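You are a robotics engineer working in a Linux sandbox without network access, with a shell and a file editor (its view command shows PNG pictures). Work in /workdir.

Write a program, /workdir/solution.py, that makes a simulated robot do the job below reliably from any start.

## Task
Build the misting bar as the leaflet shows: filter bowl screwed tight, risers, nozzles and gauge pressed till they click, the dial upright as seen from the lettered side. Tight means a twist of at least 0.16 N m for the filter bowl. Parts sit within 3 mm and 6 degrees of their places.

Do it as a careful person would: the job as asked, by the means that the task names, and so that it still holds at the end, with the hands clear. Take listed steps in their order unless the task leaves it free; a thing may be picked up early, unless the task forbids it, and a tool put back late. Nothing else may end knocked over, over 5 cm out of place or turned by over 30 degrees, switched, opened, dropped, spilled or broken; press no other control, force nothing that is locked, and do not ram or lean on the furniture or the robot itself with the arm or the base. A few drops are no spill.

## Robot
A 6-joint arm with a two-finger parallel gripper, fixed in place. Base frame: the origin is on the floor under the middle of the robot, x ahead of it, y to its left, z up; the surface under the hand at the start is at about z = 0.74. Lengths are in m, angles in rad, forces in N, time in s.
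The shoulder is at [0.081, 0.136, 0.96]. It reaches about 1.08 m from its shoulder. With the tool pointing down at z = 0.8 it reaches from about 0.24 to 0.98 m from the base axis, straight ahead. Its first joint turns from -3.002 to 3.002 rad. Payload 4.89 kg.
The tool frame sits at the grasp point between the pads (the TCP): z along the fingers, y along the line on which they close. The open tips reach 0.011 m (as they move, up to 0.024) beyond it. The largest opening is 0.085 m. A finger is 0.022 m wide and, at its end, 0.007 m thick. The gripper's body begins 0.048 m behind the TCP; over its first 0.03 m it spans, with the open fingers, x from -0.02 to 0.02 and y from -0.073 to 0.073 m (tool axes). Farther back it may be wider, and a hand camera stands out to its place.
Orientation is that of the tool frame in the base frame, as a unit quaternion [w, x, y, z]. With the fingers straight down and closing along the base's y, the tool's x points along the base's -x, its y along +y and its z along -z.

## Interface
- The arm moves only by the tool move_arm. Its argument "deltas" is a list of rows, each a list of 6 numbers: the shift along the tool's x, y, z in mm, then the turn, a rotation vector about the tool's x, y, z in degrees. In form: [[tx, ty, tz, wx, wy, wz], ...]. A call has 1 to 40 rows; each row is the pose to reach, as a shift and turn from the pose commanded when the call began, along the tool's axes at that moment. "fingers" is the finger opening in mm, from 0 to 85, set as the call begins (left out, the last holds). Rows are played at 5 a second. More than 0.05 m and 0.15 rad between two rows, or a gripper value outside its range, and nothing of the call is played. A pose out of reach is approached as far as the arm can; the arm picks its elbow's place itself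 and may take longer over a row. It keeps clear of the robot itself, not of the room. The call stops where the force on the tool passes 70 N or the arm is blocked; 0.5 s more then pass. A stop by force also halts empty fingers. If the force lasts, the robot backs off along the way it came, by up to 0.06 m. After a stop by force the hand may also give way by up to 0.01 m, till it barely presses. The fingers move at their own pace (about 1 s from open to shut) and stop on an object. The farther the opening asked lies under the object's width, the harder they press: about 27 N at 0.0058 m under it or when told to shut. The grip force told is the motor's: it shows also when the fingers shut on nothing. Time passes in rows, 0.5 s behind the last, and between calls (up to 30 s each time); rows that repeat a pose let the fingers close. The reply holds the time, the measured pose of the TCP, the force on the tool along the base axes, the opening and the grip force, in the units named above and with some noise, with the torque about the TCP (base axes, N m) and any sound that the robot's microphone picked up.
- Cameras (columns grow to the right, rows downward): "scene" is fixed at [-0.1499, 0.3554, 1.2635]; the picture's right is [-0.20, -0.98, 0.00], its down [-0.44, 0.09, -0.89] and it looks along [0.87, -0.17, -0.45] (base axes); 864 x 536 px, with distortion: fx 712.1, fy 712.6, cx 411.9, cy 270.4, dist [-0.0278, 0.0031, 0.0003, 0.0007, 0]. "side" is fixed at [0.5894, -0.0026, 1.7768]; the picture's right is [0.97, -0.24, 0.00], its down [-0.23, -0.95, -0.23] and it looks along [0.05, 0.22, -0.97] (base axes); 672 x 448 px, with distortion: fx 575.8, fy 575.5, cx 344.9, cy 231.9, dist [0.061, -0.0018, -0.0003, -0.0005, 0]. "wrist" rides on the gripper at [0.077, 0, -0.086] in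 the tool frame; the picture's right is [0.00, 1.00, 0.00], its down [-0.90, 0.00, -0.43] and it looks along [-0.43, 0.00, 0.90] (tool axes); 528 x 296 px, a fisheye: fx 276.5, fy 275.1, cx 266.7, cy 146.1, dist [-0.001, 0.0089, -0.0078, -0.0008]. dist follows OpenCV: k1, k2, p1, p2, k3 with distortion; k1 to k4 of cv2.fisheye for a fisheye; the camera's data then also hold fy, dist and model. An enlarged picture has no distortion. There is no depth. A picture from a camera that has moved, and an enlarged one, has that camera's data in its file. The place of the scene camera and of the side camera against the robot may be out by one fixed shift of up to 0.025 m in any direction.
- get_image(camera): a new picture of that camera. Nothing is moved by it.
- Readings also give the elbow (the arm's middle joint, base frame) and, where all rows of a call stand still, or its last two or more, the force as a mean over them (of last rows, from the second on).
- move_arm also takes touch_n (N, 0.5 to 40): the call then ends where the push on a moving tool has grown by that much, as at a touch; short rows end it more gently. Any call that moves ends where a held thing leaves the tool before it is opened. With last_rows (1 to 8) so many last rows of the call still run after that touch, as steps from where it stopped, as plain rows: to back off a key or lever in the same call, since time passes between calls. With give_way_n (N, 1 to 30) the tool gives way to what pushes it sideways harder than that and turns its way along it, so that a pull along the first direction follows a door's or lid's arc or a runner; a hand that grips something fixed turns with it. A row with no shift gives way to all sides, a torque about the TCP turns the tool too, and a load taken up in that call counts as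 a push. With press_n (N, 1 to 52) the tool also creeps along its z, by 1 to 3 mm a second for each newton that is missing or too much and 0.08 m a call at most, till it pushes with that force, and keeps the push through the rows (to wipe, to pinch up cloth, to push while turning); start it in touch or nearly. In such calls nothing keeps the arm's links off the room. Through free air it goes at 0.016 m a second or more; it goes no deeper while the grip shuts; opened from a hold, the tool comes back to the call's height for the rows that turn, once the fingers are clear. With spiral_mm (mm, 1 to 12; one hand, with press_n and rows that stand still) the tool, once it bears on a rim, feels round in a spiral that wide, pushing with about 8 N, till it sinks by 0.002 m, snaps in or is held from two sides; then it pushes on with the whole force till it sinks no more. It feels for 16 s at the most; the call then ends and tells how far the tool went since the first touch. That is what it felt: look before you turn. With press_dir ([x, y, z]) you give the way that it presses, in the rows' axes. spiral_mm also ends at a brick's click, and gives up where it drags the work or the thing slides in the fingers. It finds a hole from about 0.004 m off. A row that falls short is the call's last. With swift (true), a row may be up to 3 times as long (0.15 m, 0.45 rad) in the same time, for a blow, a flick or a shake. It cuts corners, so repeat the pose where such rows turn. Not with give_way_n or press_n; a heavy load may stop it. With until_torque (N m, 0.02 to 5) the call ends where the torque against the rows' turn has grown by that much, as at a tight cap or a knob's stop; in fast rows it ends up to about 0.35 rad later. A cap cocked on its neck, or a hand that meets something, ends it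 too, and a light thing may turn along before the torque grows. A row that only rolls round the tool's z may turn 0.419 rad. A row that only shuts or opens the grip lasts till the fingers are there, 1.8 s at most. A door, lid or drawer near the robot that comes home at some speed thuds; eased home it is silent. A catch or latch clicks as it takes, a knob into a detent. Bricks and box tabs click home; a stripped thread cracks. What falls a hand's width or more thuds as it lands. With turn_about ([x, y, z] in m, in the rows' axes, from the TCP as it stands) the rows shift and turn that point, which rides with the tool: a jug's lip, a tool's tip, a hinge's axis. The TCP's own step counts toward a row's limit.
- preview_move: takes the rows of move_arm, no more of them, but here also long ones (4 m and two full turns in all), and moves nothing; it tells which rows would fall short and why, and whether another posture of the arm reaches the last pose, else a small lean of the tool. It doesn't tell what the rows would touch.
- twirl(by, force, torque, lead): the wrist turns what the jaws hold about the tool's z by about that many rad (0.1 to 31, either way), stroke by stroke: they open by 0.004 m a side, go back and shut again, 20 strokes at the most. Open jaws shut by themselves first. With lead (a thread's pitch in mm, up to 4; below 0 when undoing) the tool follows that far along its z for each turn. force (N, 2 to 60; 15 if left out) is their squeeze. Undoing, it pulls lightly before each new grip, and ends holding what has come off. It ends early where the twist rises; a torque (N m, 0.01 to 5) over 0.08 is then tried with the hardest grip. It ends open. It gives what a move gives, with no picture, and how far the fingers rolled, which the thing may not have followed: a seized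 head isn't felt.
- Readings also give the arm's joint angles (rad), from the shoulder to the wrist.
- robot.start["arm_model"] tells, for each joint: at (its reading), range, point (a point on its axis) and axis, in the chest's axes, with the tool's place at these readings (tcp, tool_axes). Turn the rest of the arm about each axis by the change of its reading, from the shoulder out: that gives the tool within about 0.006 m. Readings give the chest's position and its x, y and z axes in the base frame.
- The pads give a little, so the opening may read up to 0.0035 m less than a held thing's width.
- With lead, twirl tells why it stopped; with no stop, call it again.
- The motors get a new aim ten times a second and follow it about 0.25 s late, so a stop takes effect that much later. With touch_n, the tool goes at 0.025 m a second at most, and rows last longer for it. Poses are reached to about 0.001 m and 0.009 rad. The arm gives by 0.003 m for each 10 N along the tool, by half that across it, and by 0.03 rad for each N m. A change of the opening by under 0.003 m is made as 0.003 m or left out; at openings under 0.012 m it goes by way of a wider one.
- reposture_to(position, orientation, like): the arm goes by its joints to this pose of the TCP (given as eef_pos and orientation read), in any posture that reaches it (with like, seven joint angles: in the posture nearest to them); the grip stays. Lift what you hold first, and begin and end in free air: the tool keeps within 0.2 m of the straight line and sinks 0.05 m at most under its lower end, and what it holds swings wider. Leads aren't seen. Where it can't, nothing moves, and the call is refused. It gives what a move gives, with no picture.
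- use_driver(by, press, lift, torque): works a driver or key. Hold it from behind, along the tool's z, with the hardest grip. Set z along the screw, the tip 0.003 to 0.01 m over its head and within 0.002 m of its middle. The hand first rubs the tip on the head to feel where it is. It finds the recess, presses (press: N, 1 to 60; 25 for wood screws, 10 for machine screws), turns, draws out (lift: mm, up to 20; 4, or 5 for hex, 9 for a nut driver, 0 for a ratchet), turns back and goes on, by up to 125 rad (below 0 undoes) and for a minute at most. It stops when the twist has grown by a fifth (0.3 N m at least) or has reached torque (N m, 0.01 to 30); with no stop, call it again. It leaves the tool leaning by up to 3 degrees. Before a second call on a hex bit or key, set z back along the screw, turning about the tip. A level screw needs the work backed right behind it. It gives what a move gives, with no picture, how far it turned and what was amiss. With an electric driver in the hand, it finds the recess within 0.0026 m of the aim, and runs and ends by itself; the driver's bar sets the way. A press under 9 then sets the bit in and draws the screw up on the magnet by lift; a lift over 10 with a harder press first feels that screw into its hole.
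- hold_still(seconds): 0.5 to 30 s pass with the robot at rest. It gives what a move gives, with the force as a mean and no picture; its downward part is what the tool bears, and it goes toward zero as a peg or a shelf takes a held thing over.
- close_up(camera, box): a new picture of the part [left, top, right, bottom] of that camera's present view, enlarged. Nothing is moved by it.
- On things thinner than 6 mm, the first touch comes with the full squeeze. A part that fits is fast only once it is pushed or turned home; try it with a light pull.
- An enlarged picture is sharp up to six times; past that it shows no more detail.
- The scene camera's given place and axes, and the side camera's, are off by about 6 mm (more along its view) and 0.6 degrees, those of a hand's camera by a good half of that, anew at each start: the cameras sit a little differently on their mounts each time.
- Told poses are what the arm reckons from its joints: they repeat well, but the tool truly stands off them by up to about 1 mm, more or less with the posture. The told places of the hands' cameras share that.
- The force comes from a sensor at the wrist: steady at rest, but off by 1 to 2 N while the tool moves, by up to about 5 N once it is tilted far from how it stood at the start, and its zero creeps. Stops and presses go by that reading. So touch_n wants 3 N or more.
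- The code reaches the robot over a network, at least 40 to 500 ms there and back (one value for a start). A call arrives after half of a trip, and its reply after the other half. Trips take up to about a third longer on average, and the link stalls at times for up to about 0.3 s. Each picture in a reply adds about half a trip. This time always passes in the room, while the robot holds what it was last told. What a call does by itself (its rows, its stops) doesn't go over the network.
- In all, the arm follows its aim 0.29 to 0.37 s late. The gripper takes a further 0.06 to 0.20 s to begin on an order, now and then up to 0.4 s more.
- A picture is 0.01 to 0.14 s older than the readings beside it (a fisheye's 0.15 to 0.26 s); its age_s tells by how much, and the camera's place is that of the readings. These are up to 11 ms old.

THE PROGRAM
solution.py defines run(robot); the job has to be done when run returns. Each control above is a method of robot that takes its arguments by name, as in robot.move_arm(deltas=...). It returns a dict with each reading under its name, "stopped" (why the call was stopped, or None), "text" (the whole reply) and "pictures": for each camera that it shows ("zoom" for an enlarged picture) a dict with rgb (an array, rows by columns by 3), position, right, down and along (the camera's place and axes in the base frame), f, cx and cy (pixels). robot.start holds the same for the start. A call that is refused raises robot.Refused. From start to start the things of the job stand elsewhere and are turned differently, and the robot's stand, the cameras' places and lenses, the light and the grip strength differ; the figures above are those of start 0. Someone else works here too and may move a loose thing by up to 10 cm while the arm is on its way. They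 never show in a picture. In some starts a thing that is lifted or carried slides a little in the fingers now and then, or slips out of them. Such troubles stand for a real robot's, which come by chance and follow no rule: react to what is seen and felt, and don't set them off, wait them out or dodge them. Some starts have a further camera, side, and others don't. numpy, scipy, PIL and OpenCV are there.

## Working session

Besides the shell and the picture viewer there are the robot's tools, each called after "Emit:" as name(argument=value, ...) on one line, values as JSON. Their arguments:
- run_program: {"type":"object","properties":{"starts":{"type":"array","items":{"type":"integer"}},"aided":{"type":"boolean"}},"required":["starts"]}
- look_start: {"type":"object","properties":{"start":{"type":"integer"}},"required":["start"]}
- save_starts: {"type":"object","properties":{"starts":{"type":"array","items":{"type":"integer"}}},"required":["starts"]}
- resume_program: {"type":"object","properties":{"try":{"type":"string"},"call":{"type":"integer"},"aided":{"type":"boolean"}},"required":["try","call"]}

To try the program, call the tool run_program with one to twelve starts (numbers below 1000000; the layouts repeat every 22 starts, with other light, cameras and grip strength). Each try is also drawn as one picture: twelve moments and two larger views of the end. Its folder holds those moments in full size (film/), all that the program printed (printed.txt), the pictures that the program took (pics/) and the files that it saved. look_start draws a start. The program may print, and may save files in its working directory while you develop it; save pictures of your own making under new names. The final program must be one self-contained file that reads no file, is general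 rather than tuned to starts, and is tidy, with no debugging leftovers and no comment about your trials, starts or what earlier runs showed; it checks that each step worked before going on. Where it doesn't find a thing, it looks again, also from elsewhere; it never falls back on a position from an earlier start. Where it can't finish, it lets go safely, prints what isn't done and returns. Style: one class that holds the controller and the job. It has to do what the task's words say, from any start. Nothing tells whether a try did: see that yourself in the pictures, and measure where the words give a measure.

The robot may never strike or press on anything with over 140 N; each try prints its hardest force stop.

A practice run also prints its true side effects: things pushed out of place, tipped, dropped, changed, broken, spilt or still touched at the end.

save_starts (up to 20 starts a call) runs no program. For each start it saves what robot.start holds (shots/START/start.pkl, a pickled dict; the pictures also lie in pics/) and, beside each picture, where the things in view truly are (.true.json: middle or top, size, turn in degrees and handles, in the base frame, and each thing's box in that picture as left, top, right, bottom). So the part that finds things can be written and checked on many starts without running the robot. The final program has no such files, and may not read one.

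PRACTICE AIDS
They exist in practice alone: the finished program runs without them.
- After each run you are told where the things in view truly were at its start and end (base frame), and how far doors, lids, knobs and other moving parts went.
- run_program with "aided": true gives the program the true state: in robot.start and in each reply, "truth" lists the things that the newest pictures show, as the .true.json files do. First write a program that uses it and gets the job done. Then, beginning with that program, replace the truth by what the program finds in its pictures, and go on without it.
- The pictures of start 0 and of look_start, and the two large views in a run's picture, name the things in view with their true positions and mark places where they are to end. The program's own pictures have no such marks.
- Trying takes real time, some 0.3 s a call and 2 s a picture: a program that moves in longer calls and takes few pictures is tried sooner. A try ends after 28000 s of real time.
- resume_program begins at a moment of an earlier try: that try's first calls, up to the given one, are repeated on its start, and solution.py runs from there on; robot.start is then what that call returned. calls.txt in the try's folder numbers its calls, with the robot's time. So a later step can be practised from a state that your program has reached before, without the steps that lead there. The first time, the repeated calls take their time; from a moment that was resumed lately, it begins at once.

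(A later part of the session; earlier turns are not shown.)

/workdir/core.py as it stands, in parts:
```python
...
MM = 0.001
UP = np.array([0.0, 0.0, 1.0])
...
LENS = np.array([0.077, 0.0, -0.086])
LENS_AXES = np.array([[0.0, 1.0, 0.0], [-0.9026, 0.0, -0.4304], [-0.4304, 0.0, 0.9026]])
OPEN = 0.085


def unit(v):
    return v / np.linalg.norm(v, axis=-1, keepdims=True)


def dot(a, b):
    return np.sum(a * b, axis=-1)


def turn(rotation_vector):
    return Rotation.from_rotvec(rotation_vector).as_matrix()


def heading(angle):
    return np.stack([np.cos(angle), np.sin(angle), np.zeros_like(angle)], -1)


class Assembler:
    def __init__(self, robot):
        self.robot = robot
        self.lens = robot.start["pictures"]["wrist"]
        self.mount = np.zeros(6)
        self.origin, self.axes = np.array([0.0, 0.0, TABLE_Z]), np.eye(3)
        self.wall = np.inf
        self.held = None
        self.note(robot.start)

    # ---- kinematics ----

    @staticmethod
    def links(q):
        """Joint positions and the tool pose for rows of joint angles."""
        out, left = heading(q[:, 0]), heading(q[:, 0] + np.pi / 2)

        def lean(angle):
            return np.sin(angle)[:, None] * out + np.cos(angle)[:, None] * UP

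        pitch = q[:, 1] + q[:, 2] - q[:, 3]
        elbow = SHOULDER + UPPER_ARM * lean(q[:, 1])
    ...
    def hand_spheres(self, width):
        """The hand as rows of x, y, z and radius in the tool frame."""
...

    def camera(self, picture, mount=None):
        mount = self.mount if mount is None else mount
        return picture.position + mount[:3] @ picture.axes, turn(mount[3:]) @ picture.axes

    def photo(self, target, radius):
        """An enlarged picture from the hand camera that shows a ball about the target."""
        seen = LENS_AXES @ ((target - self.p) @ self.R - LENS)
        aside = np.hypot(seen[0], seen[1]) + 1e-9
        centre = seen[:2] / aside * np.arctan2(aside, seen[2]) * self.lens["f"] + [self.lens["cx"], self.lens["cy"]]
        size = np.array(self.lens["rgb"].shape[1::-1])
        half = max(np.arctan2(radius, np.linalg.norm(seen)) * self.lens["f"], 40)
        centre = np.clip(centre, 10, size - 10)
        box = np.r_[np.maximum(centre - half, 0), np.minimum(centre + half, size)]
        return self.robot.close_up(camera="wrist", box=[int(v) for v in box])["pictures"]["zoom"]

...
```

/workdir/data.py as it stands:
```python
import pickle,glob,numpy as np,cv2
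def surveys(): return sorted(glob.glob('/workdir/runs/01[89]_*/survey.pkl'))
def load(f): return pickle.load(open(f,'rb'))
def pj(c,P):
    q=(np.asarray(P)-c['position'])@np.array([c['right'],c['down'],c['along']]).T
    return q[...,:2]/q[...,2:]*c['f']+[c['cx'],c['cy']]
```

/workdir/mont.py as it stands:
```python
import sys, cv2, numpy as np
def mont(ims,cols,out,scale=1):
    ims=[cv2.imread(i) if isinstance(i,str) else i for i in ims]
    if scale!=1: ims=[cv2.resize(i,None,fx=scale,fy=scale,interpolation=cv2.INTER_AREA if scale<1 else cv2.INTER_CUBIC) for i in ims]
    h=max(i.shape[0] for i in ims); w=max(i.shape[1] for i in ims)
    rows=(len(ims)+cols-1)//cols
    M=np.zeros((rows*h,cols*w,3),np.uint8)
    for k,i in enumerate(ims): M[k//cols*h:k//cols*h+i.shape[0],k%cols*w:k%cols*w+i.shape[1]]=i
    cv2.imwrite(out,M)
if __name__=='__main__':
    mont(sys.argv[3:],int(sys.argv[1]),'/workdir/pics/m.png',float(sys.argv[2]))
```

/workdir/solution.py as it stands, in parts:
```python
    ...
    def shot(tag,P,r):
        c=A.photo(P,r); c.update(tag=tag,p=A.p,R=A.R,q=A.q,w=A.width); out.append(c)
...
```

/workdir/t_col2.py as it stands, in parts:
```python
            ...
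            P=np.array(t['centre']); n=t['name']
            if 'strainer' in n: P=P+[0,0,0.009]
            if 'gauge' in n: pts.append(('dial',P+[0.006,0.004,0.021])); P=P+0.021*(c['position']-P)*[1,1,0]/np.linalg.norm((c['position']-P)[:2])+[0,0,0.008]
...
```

View /workdir/pics/m.png

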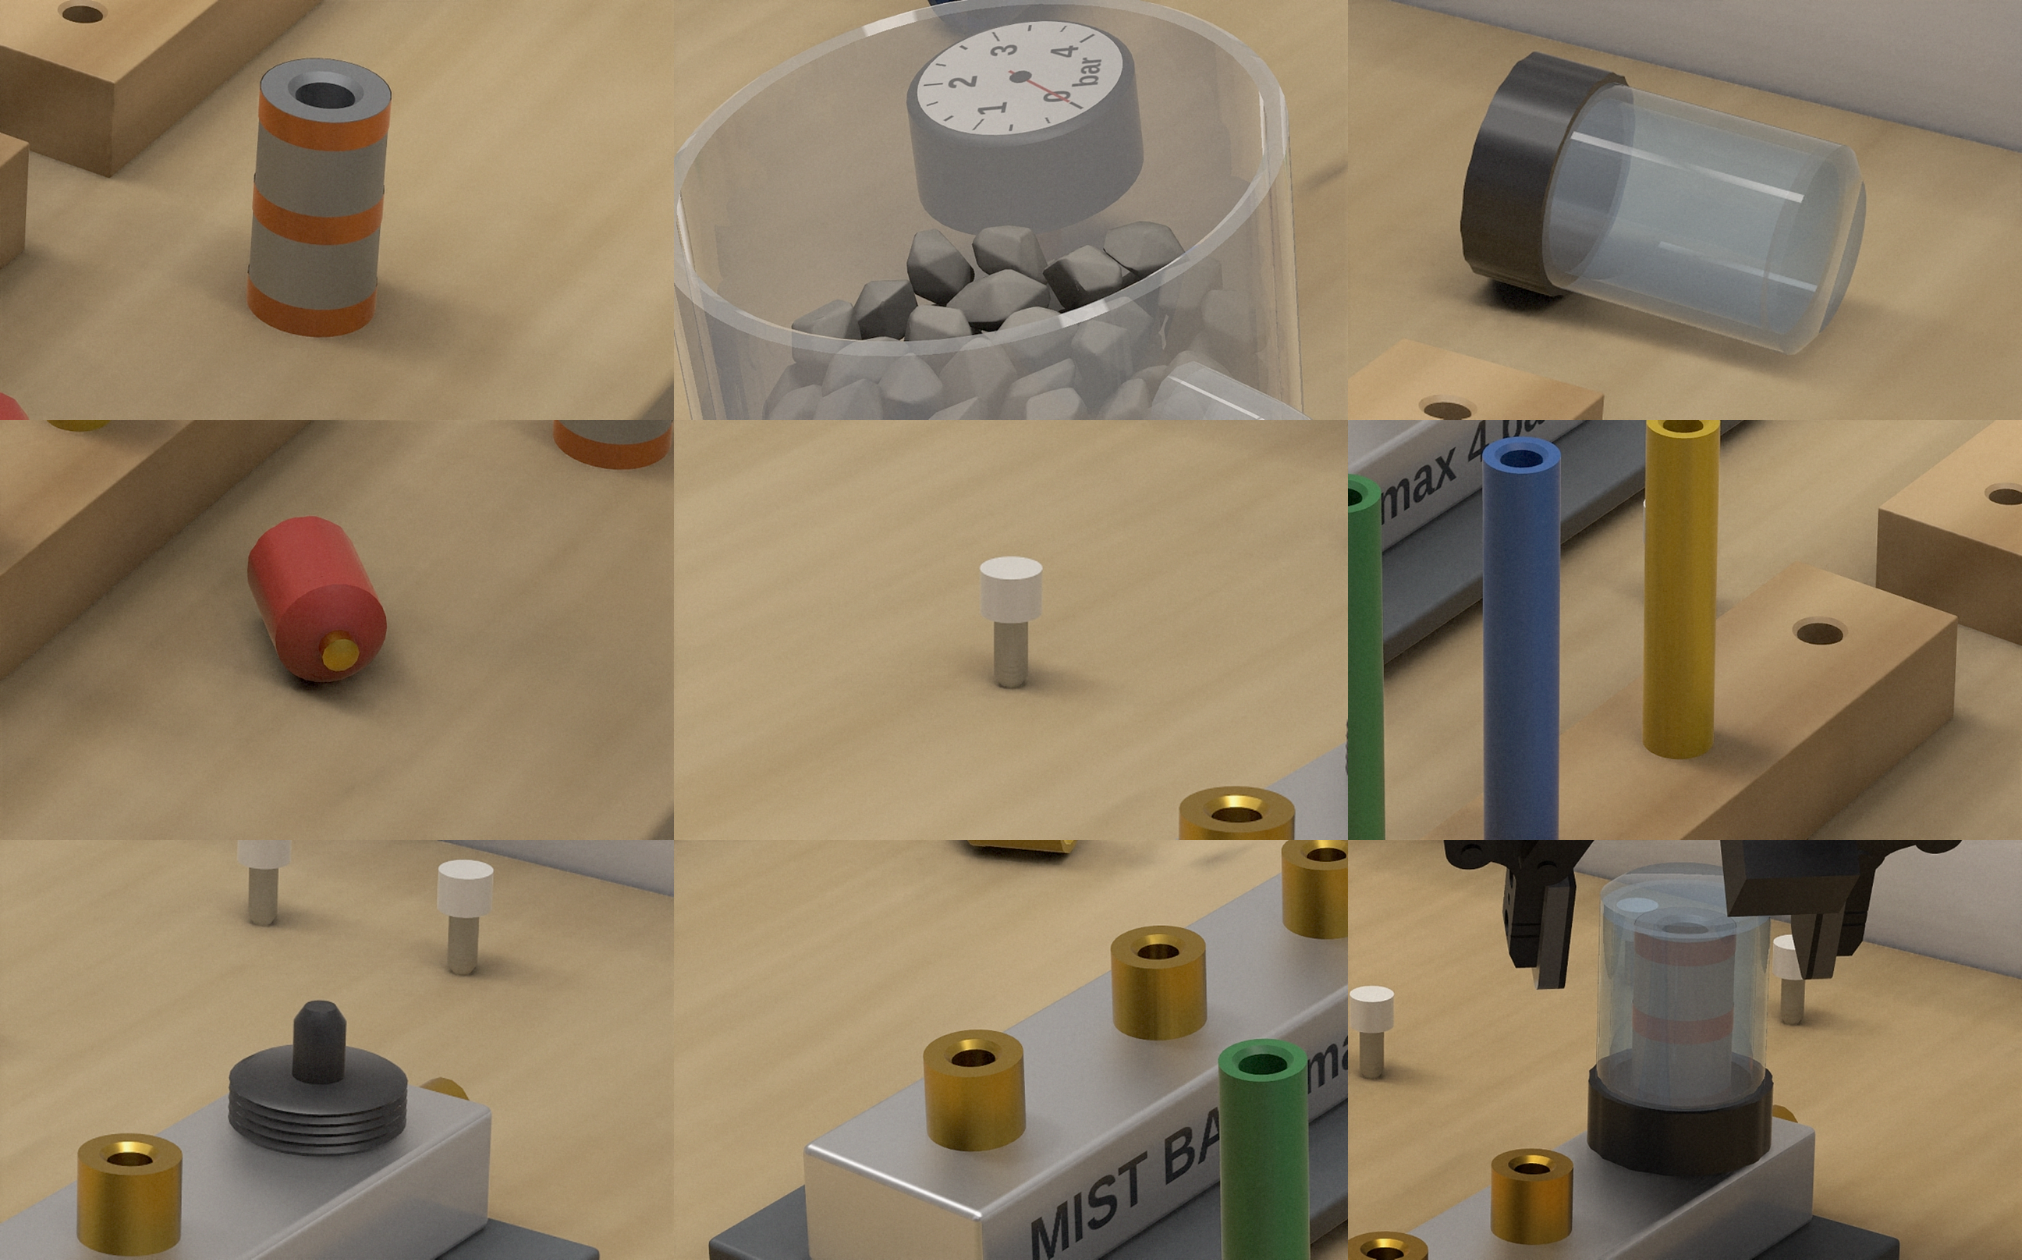

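```bash
cd /workdir; python3 - <<'E'
s=open('core.py').read()
s=s.replace('''OPEN = 0.085

''','''OPEN = 0.085

# Colour classes of pixels, as bits.
WOOD, LIGHT, GREY, DARK, DIM, RED, GREEN, BLUE, YELLOW, ORANGE = (1 << bit for bit in range(10))
NEUTRAL = LIGHT | GREY | DARK
COLOURS = {"blue": BLUE, "red": RED, "green": GREEN, "yellow": YELLOW}


def shape(profile, keys=(), grips=()):
    """A solid of revolution: rows of height, radius (mm) and the colours of the band that ends there."""
    h, r, paint = np.array(profile, float).T
    return Record(h=h * MM, r=r * MM, paint=paint.astype(int), length=h.max() * MM, radius=r.max() * MM,
                  keys=keys, grips=np.array(grips) * MM)


def riser(length, colour):
    return shape([(0, 0, 0), (0, 2.7, colour), (2, 4, colour), (14, 4, colour), (14, 7, colour), (length, 7, colour),
                  (length, 0, colour | DARK)], [(colour, length / 2 + 5)], [(length - 18, 14, length)])


def nozzle(colour):
    return shape([(0, 0, 0), (0, 10.9, colour | DARK), (22, 10.9, colour), (27, 4, colour), (27, 3, colour),
                  (31, 3, YELLOW | DIM), (31, 0, YELLOW | DIM)], [(colour, 13)], [(12, 0, 22)])


SHAPES = {
    "cartridge": shape([(0, 0, 0), (0, 12, NEUTRAL), (5, 12, ORANGE), (20.5, 12, GREY | DIM), (25.5, 12, ORANGE),
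                        (41, 12, GREY | DIM), (46, 12, ORANGE), (46, 0, NEUTRAL)], [(ORANGE, 23)], [(33, 0, 46)]),
    "bowl": shape([(0, 0, 0), (0, 22.3, NEUTRAL), (17, 22.3, DARK), (17, 20.5, DARK), (61, 20.5, LIGHT | GREY),
                   (66, 16, LIGHT | GREY), (66, 0, LIGHT | GREY)], [(NEUTRAL, 32), (DARK, 9)], [(42, 17, 61)]),
    "gauge": shape([(0, 0, 0), (0, 4, YELLOW | DIM), (20, 4, YELLOW | DIM), (20, 20, DARK), (41, 20, DARK),
                    (42, 18.5, NEUTRAL), (42, 0, LIGHT)], [(NEUTRAL, 31), (LIGHT, 42)], [(32, 20, 42)]),
    "strainer": shape([(0, 0, 0), (0, 3, NEUTRAL | DIM), (15, 3, NEUTRAL | DIM), (15, 6, LIGHT | GREY),
                       (24, 6, LIGHT | GREY), (24, 0, LIGHT)], [(LIGHT, 21)], [(19.5, 15, 24), (9, 2, 15)]),
    "blue riser": riser(99, BLUE), "red riser": riser(69, RED),
    "green riser": riser(114, GREEN), "yellow riser": riser(84, YELLOW),
    **{name + " nozzle": nozzle(colour) for name, colour in COLOURS.items()},
    "port": shape([(0, 0, 0), (0, 9, 0), (16, 9, YELLOW), (16, 0, YELLOW)]),
    "spigot": shape([(0, 0, 0), (0, 18, 0), (10, 18, DARK), (10, 5, DARK), (21, 5, DARK), (24, 3, DARK),
                     (24, 0, DARK)]),
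}

# The manifold in its own frame: x runs to the spigot, the lettered side faces -y.
PORTS = np.array([-150.4, -96.3, -42.3, 11.9, 69.5]) * MM
SPIGOT, BAR_TOP = 134.7 * MM, 36 * MM
BODY = np.array([[(-182.5, -45, 0), (167.5, 45, 8)], [(-176.5, -21, 0), (161.5, 21, 36)],
                 [(160, -6, 17), (182.5, 6, 29)]]) * MM

''',1)
s=s.replace('''class Assembler:''','''def across(axis):
    """Two unit vectors at right angles to the axis and to each other."""
    first = unit(np.cross(axis, UP if abs(axis[2]) < 0.9 else [1.0, 0.0, 0.0]))
    return first, np.cross(axis, first)


class Assembler:''',1)
i=s.index("    def camera(self, picture"); j=s.index("    def photo(self")
s=s[:i]+'''    def develop(self, shot, wood=None):
        """Turns a camera's reply into a picture with colour classes, which are taken relative to the table top."""
        logs = np.log(cv2.GaussianBlur(shot["rgb"].astype(np.float32), (0, 0), 0.7) + 12)
        tint, light = logs[..., :2] - logs[..., 1:], logs.mean(axis=2)
        if wood is None:
            warm = tint[tint.sum(axis=2) > 0.3]
            counts, first, second = np.histogram2d(*warm.T, bins=[np.arange(-0.1, 0.7, 0.01)] * 2)
            peak = np.unravel_index(ndimage.gaussian_filter(counts, 1.5).argmax(), counts.shape)
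            wood = np.array([first[peak[0]], second[peak[1]]]) + 0.005
        u, v = np.moveaxis(tint - wood.astype(np.float32), 2, 0)
        woody = (np.abs(u - 0.02) < 0.08) & (np.abs(v - 0.03) < 0.13)
        light = light - np.percentile(light[woody] if woody.mean() > 0.03 else light, 60)
        pale = (np.abs(u + 0.13) < 0.13) & (np.abs(v + 0.25) < 0.15)
        classes = sum(bit * test.astype(np.uint16) for bit, test in (
            (WOOD, woody & (light > -0.8)), (DIM, (np.abs(u) < 0.17) & (np.abs(v) < 0.25) & (light < -0.3)),
            (LIGHT, pale & (light > -0.15)), (GREY, pale & (light > -0.9) & (light < 0.1)),
            (DARK, (np.abs(u + 0.08) < 0.2) & (np.abs(v + 0.12) < 0.25) & (light < -0.7)),
            (RED, (u > 0.2) & (v < 0.5 * u - 0.08)), (GREEN, (u < -0.18) & (v > -0.1)),
            (BLUE, (v < -0.38) & (u + v < -0.56)), (YELLOW, (v > 0.28) & (u > -0.18) & (u < 0.4 * v + 0.03)),
            (ORANGE, (u > 0.15) & (v > 0.5 * u - 0.17) & (v < 2.2 * u))))
        left, _, right = np.linalg.svd([shot["right"], shot["down"], shot["along"]])
        return Record(position=np.array(shot["position"]), axes=left @ right, f=shot["f"], wood=wood,
                      centre=np.array([shot["cx"], shot["cy"]]), classes=classes.astype(np.uint16),
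                      tones=np.dstack([0.6 * light, u, v]), near=np.full(u.shape, np.inf, np.float32))

    def mask_hand(self, picture):
        """Notes how far from the lens the hand is in each pixel that it covers."""
        spheres = self.hand_spheres(self.width)[:-3]
        seen = (spheres[:, :3] - LENS) @ LENS_AXES.T
        for k in np.argsort(-seen[:, 2]):
            pixel = seen[k, :2] / seen[k, 2] * picture.f + picture.centre
            size = (spheres[k, 3] + 0.001) * picture.f * np.linalg.norm(seen[k]) / seen[k, 2] ** 2
            cv2.circle(picture.near, tuple(pixel.astype(int).tolist()), int(size), float(seen[k, 2]), -1)

    def camera(self, picture, mount=None):
        """Where the lens was and how it was turned, corrected for the way it sits on its mount."""
        mount = self.mount if mount is None else mount
        return picture.position + mount[:3] @ picture.axes, turn(mount[3:]) @ picture.axes

    def project(self, picture, points, mount=None):
        eye, axes = self.camera(picture, mount)
        seen = (points - eye) @ axes.T
        depth = np.maximum(seen[..., 2], 0.001)
        return seen[..., :2] / depth[..., None] * picture.f + picture.centre, depth

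    def rays(self, picture, pixels):
        eye, axes = self.camera(picture)
        flat = (pixels - picture.centre) / picture.f
        return eye, unit(np.column_stack([flat, np.ones(len(flat))]) @ axes)

    def lookup(self, picture, points, layer):
        """A layer's values where the points appear, and whether they are in view and not behind the hand."""
        pixels, depth = self.project(picture, points)
        size = np.array(layer.shape[1::-1]) - 1
        column, row = np.moveaxis(np.clip(np.rint(pixels), 0, size).astype(int), -1, 0)
        inside = np.all((pixels >= 0) & (pixels <= size), axis=-1)
        return layer[row, column], inside & (depth < picture.near[row, column] + 0.002)

    @staticmethod
    def blobs(picture, paint):
        """Middles and areas, in pixels, of the patches of the given colours."""
        mask = ((picture.classes & paint > 0) & np.isinf(picture.near)).astype(np.uint8)
        if paint == ORANGE:
            mask = cv2.morphologyEx(mask, cv2.MORPH_CLOSE, np.ones((int(picture.f / 25),) * 2))
        _, _, stats, middles = cv2.connectedComponentsWithStats(cv2.morphologyEx(mask, cv2.MORPH_OPEN, np.ones((3, 3))))
        return middles[1:], stats[1:, cv2.CC_STAT_AREA]

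    # ---- fitting shapes to pictures ----

    @staticmethod
    def depth_in(part, points):
        """How far points lie inside the part, across its axis; negative outside."""
        offset = points - part.foot
        height = offset @ part.axis
        wall = np.interp(height, part.shape.h + np.arange(len(part.shape.h)) * 1e-9, part.shape.r, -1, -1)
        return wall - np.linalg.norm(offset - height[..., None] * part.axis, axis=-1)

    def contours(self, part, picture):
        """Points and directions of the part's rims and outlines that can be seen in the picture."""
        eye = self.camera(picture)[0]
        h, r = part.shape.h, part.shape.r
        rise = (eye - part.foot) @ part.axis
        toward = eye - part.foot - rise * part.axis
        far = np.linalg.norm(toward) + 1e-9
        toward, aside = toward / far, np.cross(part.axis, toward / far)
        points, directions = [], []
        for k in range(1, len(h) - 1):
            angle = np.linspace(0, 2 * np.pi, int(np.clip(r[k] / MM * 4, 12, 48)), endpoint=False)[:, None]
            points.append(part.foot + h[k] * part.axis + r[k] * (np.cos(angle) * toward + np.sin(angle) * aside))
            directions.append(np.cos(angle) * aside - np.sin(angle) * toward)
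            band = h[k + 1] - h[k]
            cosine = (r[k] + (r[k + 1] - r[k]) / max(band, 1e-9) * (rise - h[k])) / far
            if band > 2.5 * MM and abs(cosine) < 1:
                share = np.linspace(0, 1, int(min(band / MM / 1.5, 24)) + 2)[1:-1, None]
                for side in (-1, 1):
                    out = cosine * toward + side * np.sqrt(1 - cosine ** 2) * aside
                    run = band * part.axis + (r[k + 1] - r[k]) * out
                    points.append(part.foot + h[k] * part.axis + r[k] * out + share * run)
                    directions.append(np.tile(unit(run), (len(share), 1)))
        points, directions = np.vstack(points), np.vstack(directions)
        sight = points[:, None] + unit(eye - points)[:, None] * np.geomspace(0.5 * MM, 0.12, 22)[:, None]
        seen = np.all(self.depth_in(part, sight) < 0.1 * MM, axis=1) & self.lookup(picture, points, picture.near)[1]
        if not part.fixed:
            seen[seen] = np.all(self.solids(sight[seen, 5:], [part]) > -0.5 * MM, axis=1)
        return points[seen], directions[seen]

    def edges(self, picture, points, directions, reach):
        """For each contour point: its normal in the picture, the pixel of the edge nearby and that edge's weight."""
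        pixels, depth = self.project(picture, points)
        along = unit(self.project(picture, points + MM * directions)[0] - pixels + 1e-9)
        normal = along[:, ::-1] * [1, -1]
        window = max(reach * picture.f / np.mean(depth), 1.5)
        steps = np.arange(-int(2 * window) - 6, int(2 * window) + 7) / 2
        spots = (pixels[:, None] + steps[:, None] * normal[:, None]).astype(np.float32)
        strip = sum(cv2.remap(picture.tones, spots + shift * along[:, None].astype(np.float32), None, cv2.INTER_LINEAR,
                              borderMode=cv2.BORDER_REPLICATE) for shift in (-1.5, 0, 1.5)) / 3
        slope = np.linalg.norm(ndimage.gaussian_filter1d(strip, 1.6, axis=1, order=1), axis=2)
        before, here, after = slope[:, :-2], slope[:, 1:-1], slope[:, 2:]
        merit = np.sqrt(here) * np.exp(-0.5 * (steps[1:-1] / window) ** 2) * (here >= np.maximum(before, after))
        best = np.arange(len(points)), np.argmax(merit * (np.abs(steps[1:-1]) <= window), axis=1)
        fine = (after[best] - before[best]) / np.maximum(4 * here[best] - 2 * before[best] - 2 * after[best], 1e-6)
        offset = steps[1:-1][best[1]] + np.clip(fine, -0.5, 0.5) / 2
        return normal, pixels + offset[:, None] * normal, np.clip(here[best] / 0.012 - 0.3, 0, 1) * (merit[best] > 0)

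    def fit(self, parts, pictures, spread, frame=np.eye(3), reaches=(2.0, 1.4, 1.0, 0.7, 0.7), mount_spread=None):
        """Moves the parts as one until their contours lie on the pictures' edges.

        spread holds the expected error of three shifts and three turns along the frame's axes. With mount_spread the
        camera's mount is adjusted too. Returns the share of the contours that found an edge.
        """
        pivot = np.mean([part.foot + part.axis * part.shape.length / 2 for part in parts], axis=0)
        scale = np.r_[spread, [] if mount_spread is None else mount_spread]
        total, support = np.zeros(len(scale)), 0.0

        def moved(points, step):
            return pivot + frame @ step[:3] + (points - pivot) @ turn(frame @ step[3:6]).T

        for reach in np.array(reaches) * MM:
            misses, slopes, weights, limits = [], [], [], []
            for picture in pictures:
                points, directions = map(np.vstack, zip(*[self.contours(part, picture) for part in parts]))
                if len(points) < 8:
                    continue
                normal, found, weight = self.edges(picture, points, directions, reach)
                pixel = np.mean(self.project(picture, points)[1]) / picture.f
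                noise = np.hypot(0.12 * MM, 0.3 * pixel)
                trials = [dot(self.project(picture, moved(points, step), self.mount + np.resize(
                    step[6:], 6))[0] - found, normal) * pixel / noise
                    for step in np.vstack([0 * scale, 1e-5 * np.eye(len(scale))])]
                misses.append(trials[0])
                slopes.append((np.array(trials[1:]) - trials[0]).T / 1e-5 * scale)
                weights.append(weight * min(25 / len(points), 1))
                limits.append(np.full(len(points), max(0.35 * reach / noise, 1.5)))
            if not misses:
                return 0.0
            miss, slope, weight, limit = map(np.concatenate, (misses, slopes, weights, limits))
            step = np.zeros(len(scale))
            for _ in range(6):
                trust = weight / (1 + ((miss + slope @ step) / limit) ** 2) ** 2
                step = -np.linalg.solve(slope.T * trust @ slope + np.eye(len(scale)), slope.T @ (trust * miss) + total)
            support = np.mean((np.abs(miss + slope @ step) < 2.5) & (weight > 0))
            total, step = total + step, step * scale
            for part in parts:
                part.foot, part.axis = moved(part.foot, step), turn(frame @ step[3:6]) @ part.axis
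            pivot = pivot + frame @ step[:3]
            self.mount = self.mount + np.resize(step[6:], 6)
        return support

    def solids(self, points, skip=()):
        """Distance from points to the table, the manifold, the racks and the parts."""
        gap = points[..., 2] - self.origin[2]
        for box in self.boxes:
            out = np.abs((points - box.middle) @ box.axes) - box.half
            gap = np.minimum(gap, np.linalg.norm(np.maximum(out, 0), axis=-1) + np.minimum(out.max(axis=-1), 0))
        return gap

'''+s[j:]
s=s.replace("        self.held = None\n","        self.held = None\n        self.boxes = []\n")
open('core.py','w').write(s)
E
cat > dev.py <<'E'
from core import *
import data, json, time, copy
from mont import mont
def mk(start=None):
    import pickle
    start=start or pickle.load(open('/workdir/shots/3/start.pkl','rb'))
    return Assembler(Record(start=start))
def part(name,foot,axis=UP,fixed=False): return Record(name=name,shape=SHAPES[name],foot=np.array(foot,float),axis=np.array(axis,float),fixed=fixed)
def pic(A,c,wood=None):
    P=A.develop(c,wood); P.rgb=c['rgb']
    if 'w' in c: A.width=c['w']; A.mask_hand(P)
    return P
def loadpng(path):
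    c=json.load(open(path[:-4]+'.json')); c['rgb']=cv2.imread(path)[...,::-1].copy(); return c
def overlay(A,P,parts,scale=1,crop=None):
    im=cv2.resize((255*(P.rgb[...,::-1]/255.)**0.8).astype(np.uint8),None,fx=scale,fy=scale,interpolation=cv2.INTER_CUBIC)
    for p in parts:
        pts,_=A.contours(p,P)
        for u in A.project(P,pts)[0]: cv2.circle(im,tuple(np.rint(((u+0.5)*scale-0.5)*16).astype(int).tolist()),18,(255,0,255),-1,cv2.LINE_AA,4)
    if crop:
        p=parts[0]; u=(A.project(P,p.foot+p.axis*p.shape.length/2)[0]*scale)
        im=cv2.getRectSubPix(im,(crop,crop),(float(u[0]),float(u[1])))
    return im
def truth_part(t):
    n=t['name'].replace('mist ','').replace('nozzle strainer','strainer').replace('filter ','').replace('pressure ','')
    if n not in SHAPES: return None
    y,ti=np.radians([t['yaw'],t['tilt']]); a=np.sin(ti)*heading(y)+np.cos(ti)*UP
    return part(n,np.array(t['centre'])-a*SHAPES[n].length/2,a)
def manifold(A):
    W=lambda *v: A.origin+A.axes@np.array(v)
    return [part('port',W(x,0,BAR_TOP),fixed=True) for x in PORTS]+[part('spigot',W(SPIGOT,0,BAR_TOP),fixed=True)]
E
cat > t_cal.py <<'E'
from dev import *
ims=[];E=[]
for f in data.surveys():
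    d=data.load(f); A=mk(d['start']); A.origin,A.axes=d['origin'],d['axes']
    P=[pic(A,c) for c in d['pics'] if c['tag']=='survey']; wood=np.mean([p.wood for p in P],0)
    C=[pic(A,c,wood) for c in d['pics'] if c['tag']=='cal']
    M=manifold(A); t=time.time()
    s=A.fit(M,P+C,[.02,.02,.001,.0003,.0003,.05],reaches=(6,5,4,3,2,1.5,1,1,.8),mount_spread=[.003]*3+[.006]*3)
    o=M[2].foot; dx=unit(M[5].foot-M[0].foot)
    print(f[-22:-11],round(s,2),'mount',np.round(A.mount*1e3,1),'dorig',np.round((o-manifold(A)[2].foot)@A.axes*1e3,1),'yaw',round(np.degrees(dx@A.axes[:,1]),2),round(time.time()-t,1))
    e=[]
    for m in M:
        f0=m.foot.copy(); A.fit([m],P+C,[.005,.005,.005,1e-4,1e-4,1e-4],reaches=(1.5,1,.8)); e.append((m.foot-f0)@A.axes*1e3)
    E.append(e)
    if len(ims)<6: ims.append(overlay(A,C[len(ims)%5],M,1.2))
print(np.round(np.mean(E,0),2),np.round(np.std(E,0),2))
mont(ims,3,'pics/m.png')
E
python3 t_cal.py
```

```text
18_start101 0.0 mount [0. 0. 0. 0. 0. 0.] dorig [0. 0. 0.] yaw 0.0 0.0
18_start102 0.0 mount [0. 0. 0. 0. 0. 0.] dorig [0. 0. 0.] yaw 0.0 0.0
19_start103 0.0 mount [0. 0. 0. 0. 0. 0.] dorig [0. 0. 0.] yaw -0.0 0.0
19_start104 0.0 mount [0. 0. 0. 0. 0. 0.] dorig [0. 0. 0.] yaw 0.0 0.1
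19_start105 0.0 mount [0. 0. 0. 0. 0. 0.] dorig [0. 0. 0.] yaw 0.0 0.1
19_start106 0.0 mount [0. 0. 0. 0. 0. 0.] dorig [0. 0. 0.] yaw 0.0 0.1
19_start107 0.0 mount [0. 0. 0. 0. 0. 0.] dorig [0. 0. 0.] yaw 0.0 0.0
19_start108 0.0 mount [0. 0. 0. 0. 0. 0.] dorig [0. 0. 0.] yaw 0.0 0.1
19_start109 0.0 mount [0. 0. 0. 0. 0. 0.] dorig [0. 0. 0.] yaw 0.0 0.1
19_start110 0.0 mount [0. 0. 0. 0. 0. 0.] dorig [0. 0. 0.] yaw -0.0 0.1
19_start111 0.0 mount [0. 0. 0. 0. 0. 0.] dorig [0. 0. 0.] yaw 0.0 0.1
19_start112 0.0 mount [0. 0. 0. 0. 0. 0.] dorig [0. 0. 0.] yaw -0.0 0.1
[[0. 0. 0.]
 [0. 0. 0.]
 [0. 0. 0.]
 [0. 0. 0.]
 [0. 0. 0.]
 [0. 0. 0.]] [[0. 0. 0.]
 [0. 0. 0.]
 [0. 0. 0.]
 [0. 0. 0.]
 [0. 0. 0.]
 [0. 0. 0.]]
```

View /workdir/pics/m.png

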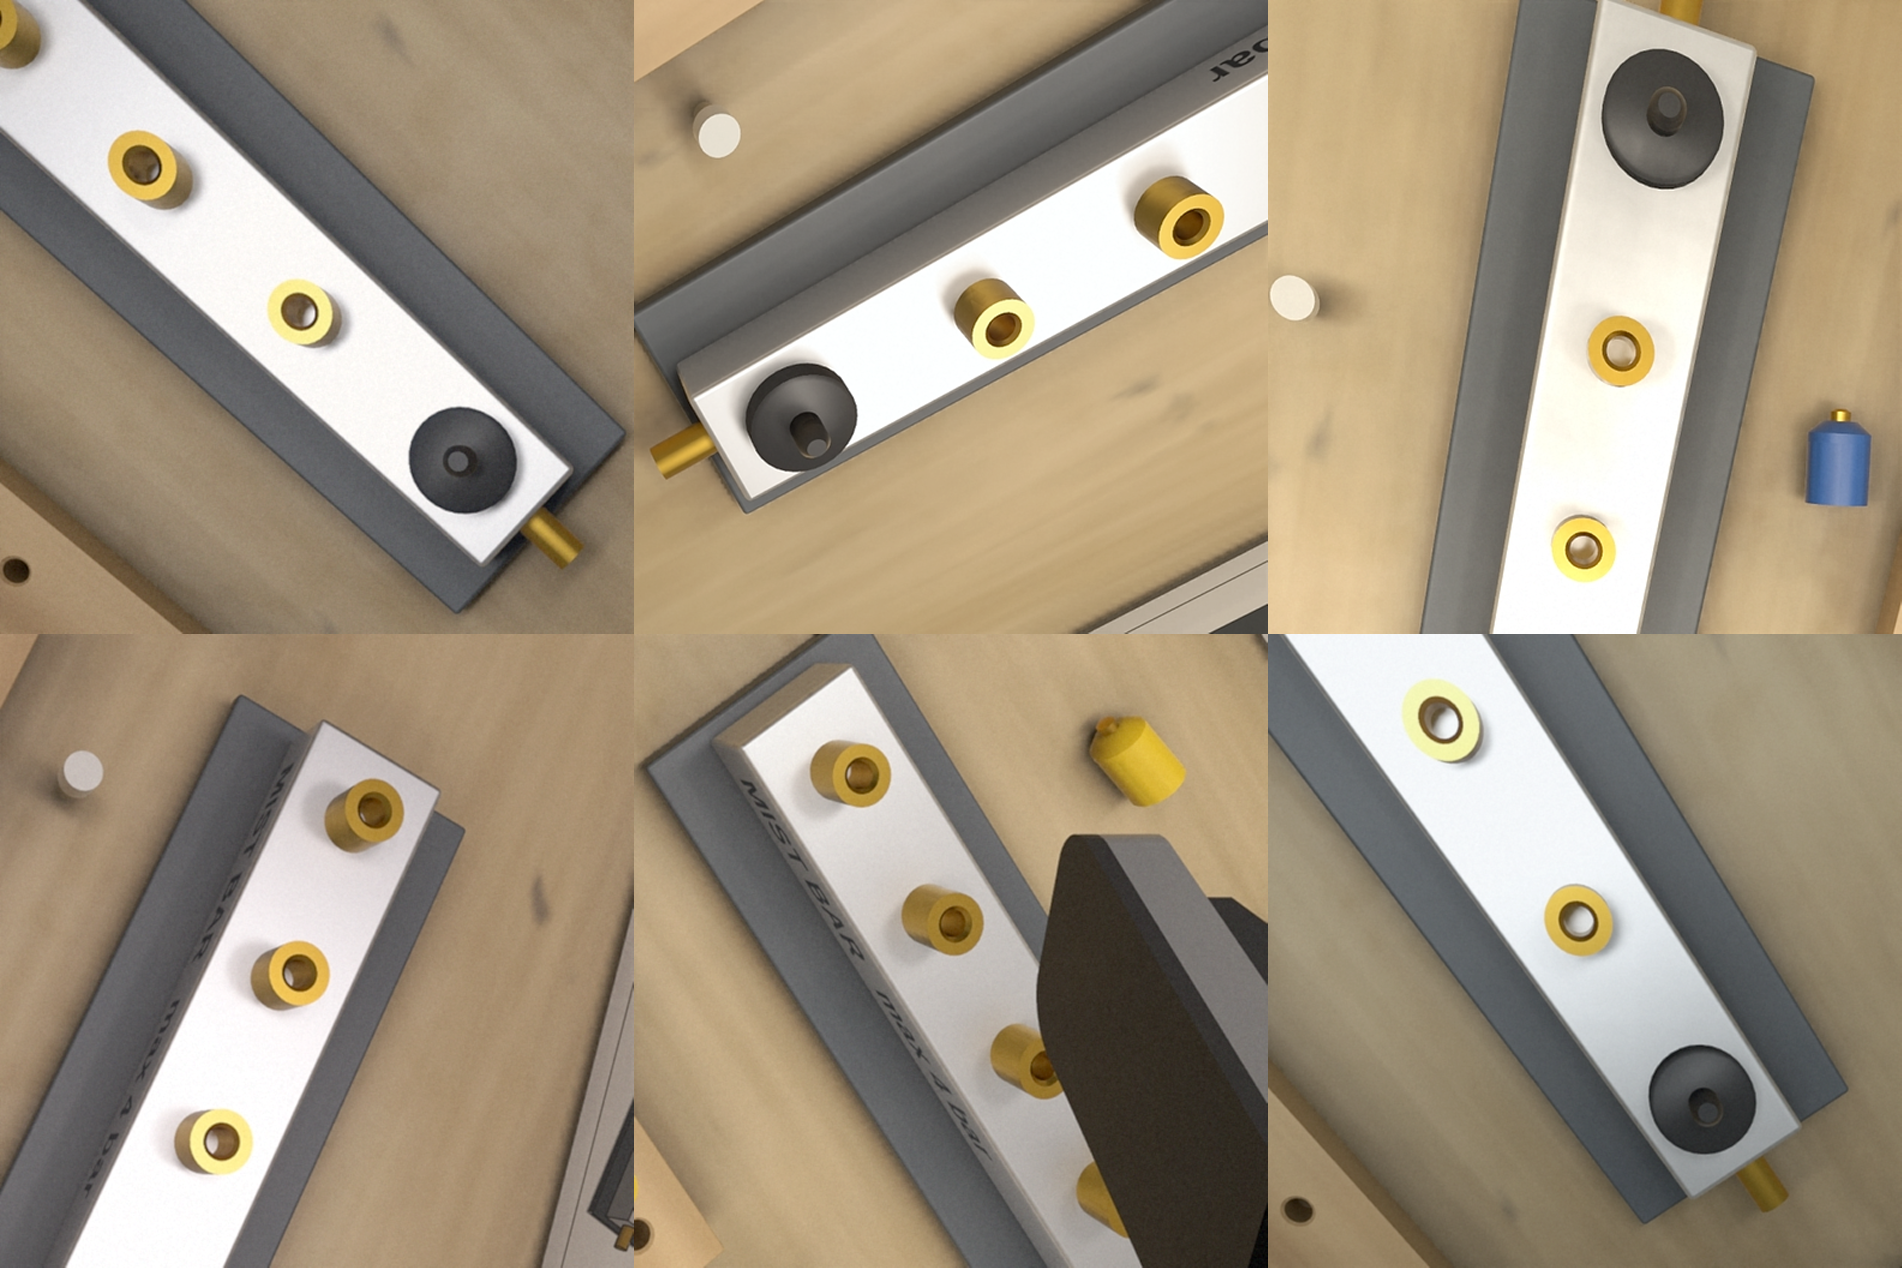

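```bash
cd /workdir; python3 - <<'E'
s=open('core.py').read()
s=s.replace("""        spheres = self.hand_spheres(self.width)[:-3]
        seen = (spheres[:, :3] - LENS) @ LENS_AXES.T
        for k in np.argsort(-seen[:, 2]):
""","""        spheres = self.hand_spheres(self.width)
        spheres = spheres[spheres[:, 2] > -0.07]
        seen = (spheres[:, :3] - LENS) @ LENS_AXES.T
        for k in np.argsort(-seen[:, 2]):
""")
open('core.py','w').write(s)
s=open('dev.py').read()
s=s.replace("    for p in parts:\n","    im[cv2.resize(np.isfinite(P.near).astype(np.uint8),im.shape[1::-1])>0,0]=140\n    for p in parts:\n")
open('dev.py','w').write(s)
E
python3 t_cal.py
```

```text
18_start101 0.5 mount [ 1.   1.3  2.  -4.3  2.  -0.4] dorig [-0.9 -1.3  1. ] yaw -0.02 1.0
18_start102 0.52 mount [-2.1  1.  -0.1 -0.8  1.2 -5.4] dorig [ 0.5 -0.9 -0.5] yaw 0.01 1.0
19_start103 0.32 mount [-0.8 -1.5 -4.8  9.2  7.  -5.3] dorig [-0.2  1.4  1.7] yaw 0.13 0.9
19_start104 0.49 mount [ 2.1  1.1 -5.6 -5.4 -6.  -3.7] dorig [-1.   0.3  0.8] yaw 0.02 0.7
19_start105 0.48 mount [ 0.9  0.4 -3.3  5.6  3.4 -6.3] dorig [-0.2  1.9  1.6] yaw -0.0 0.7
19_start106 0.49 mount [-2.5  0.9  1.9 -0.9 -8.9 -2.2] dorig [-1.8 -1.4  0.5] yaw 0.08 0.8
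19_start107 0.26 mount [-2.5 -0.3  1.3  9.1 -5.6  1.2] dorig [-1.3  1.6 -0.1] yaw -1.13 0.7
19_start108 0.44 mount [ 1.4  0.6 -7.2 -3.  -1.7 -0.2] dorig [-0.6 -0.5  1. ] yaw 0.17 1.0
19_start109 0.34 mount [ 5.7 -0.9 -5.8 -4.4  6.1  0.2] dorig [-1.5  0.3  2.4] yaw -0.4 0.7
19_start110 0.29 mount [-1.5 -1.1  5.9  0.3  3.9  7.8] dorig [-1.4  1.  -3.2] yaw -0.52 0.7
19_start111 0.5 mount [-1.4 -2.6 -7.4  4.4 -7.8 -0.3] dorig [-0.5 -0.4  1.1] yaw 0.01 0.7
19_start112 0.42 mount [-4.5  4.9 -7.  -4.3 -6.2  1.2] dorig [-0.7  0.3  2.2] yaw -0.21 0.7
[[-1.3  -0.11  0.07]
 [-0.6  -0.21  0.52]
 [-0.07 -0.13  0.54]
 [ 0.21  0.    0.19]
 [ 0.25  0.01 -0.15]
 [-0.21 -0.07  0.28]] [[0.71 0.28 0.92]
 [0.59 0.22 0.66]
 [0.17 0.21 1.25]
 [0.18 0.18 0.58]
 [0.35 0.22 0.46]
 [0.21 0.14 0.72]]
```

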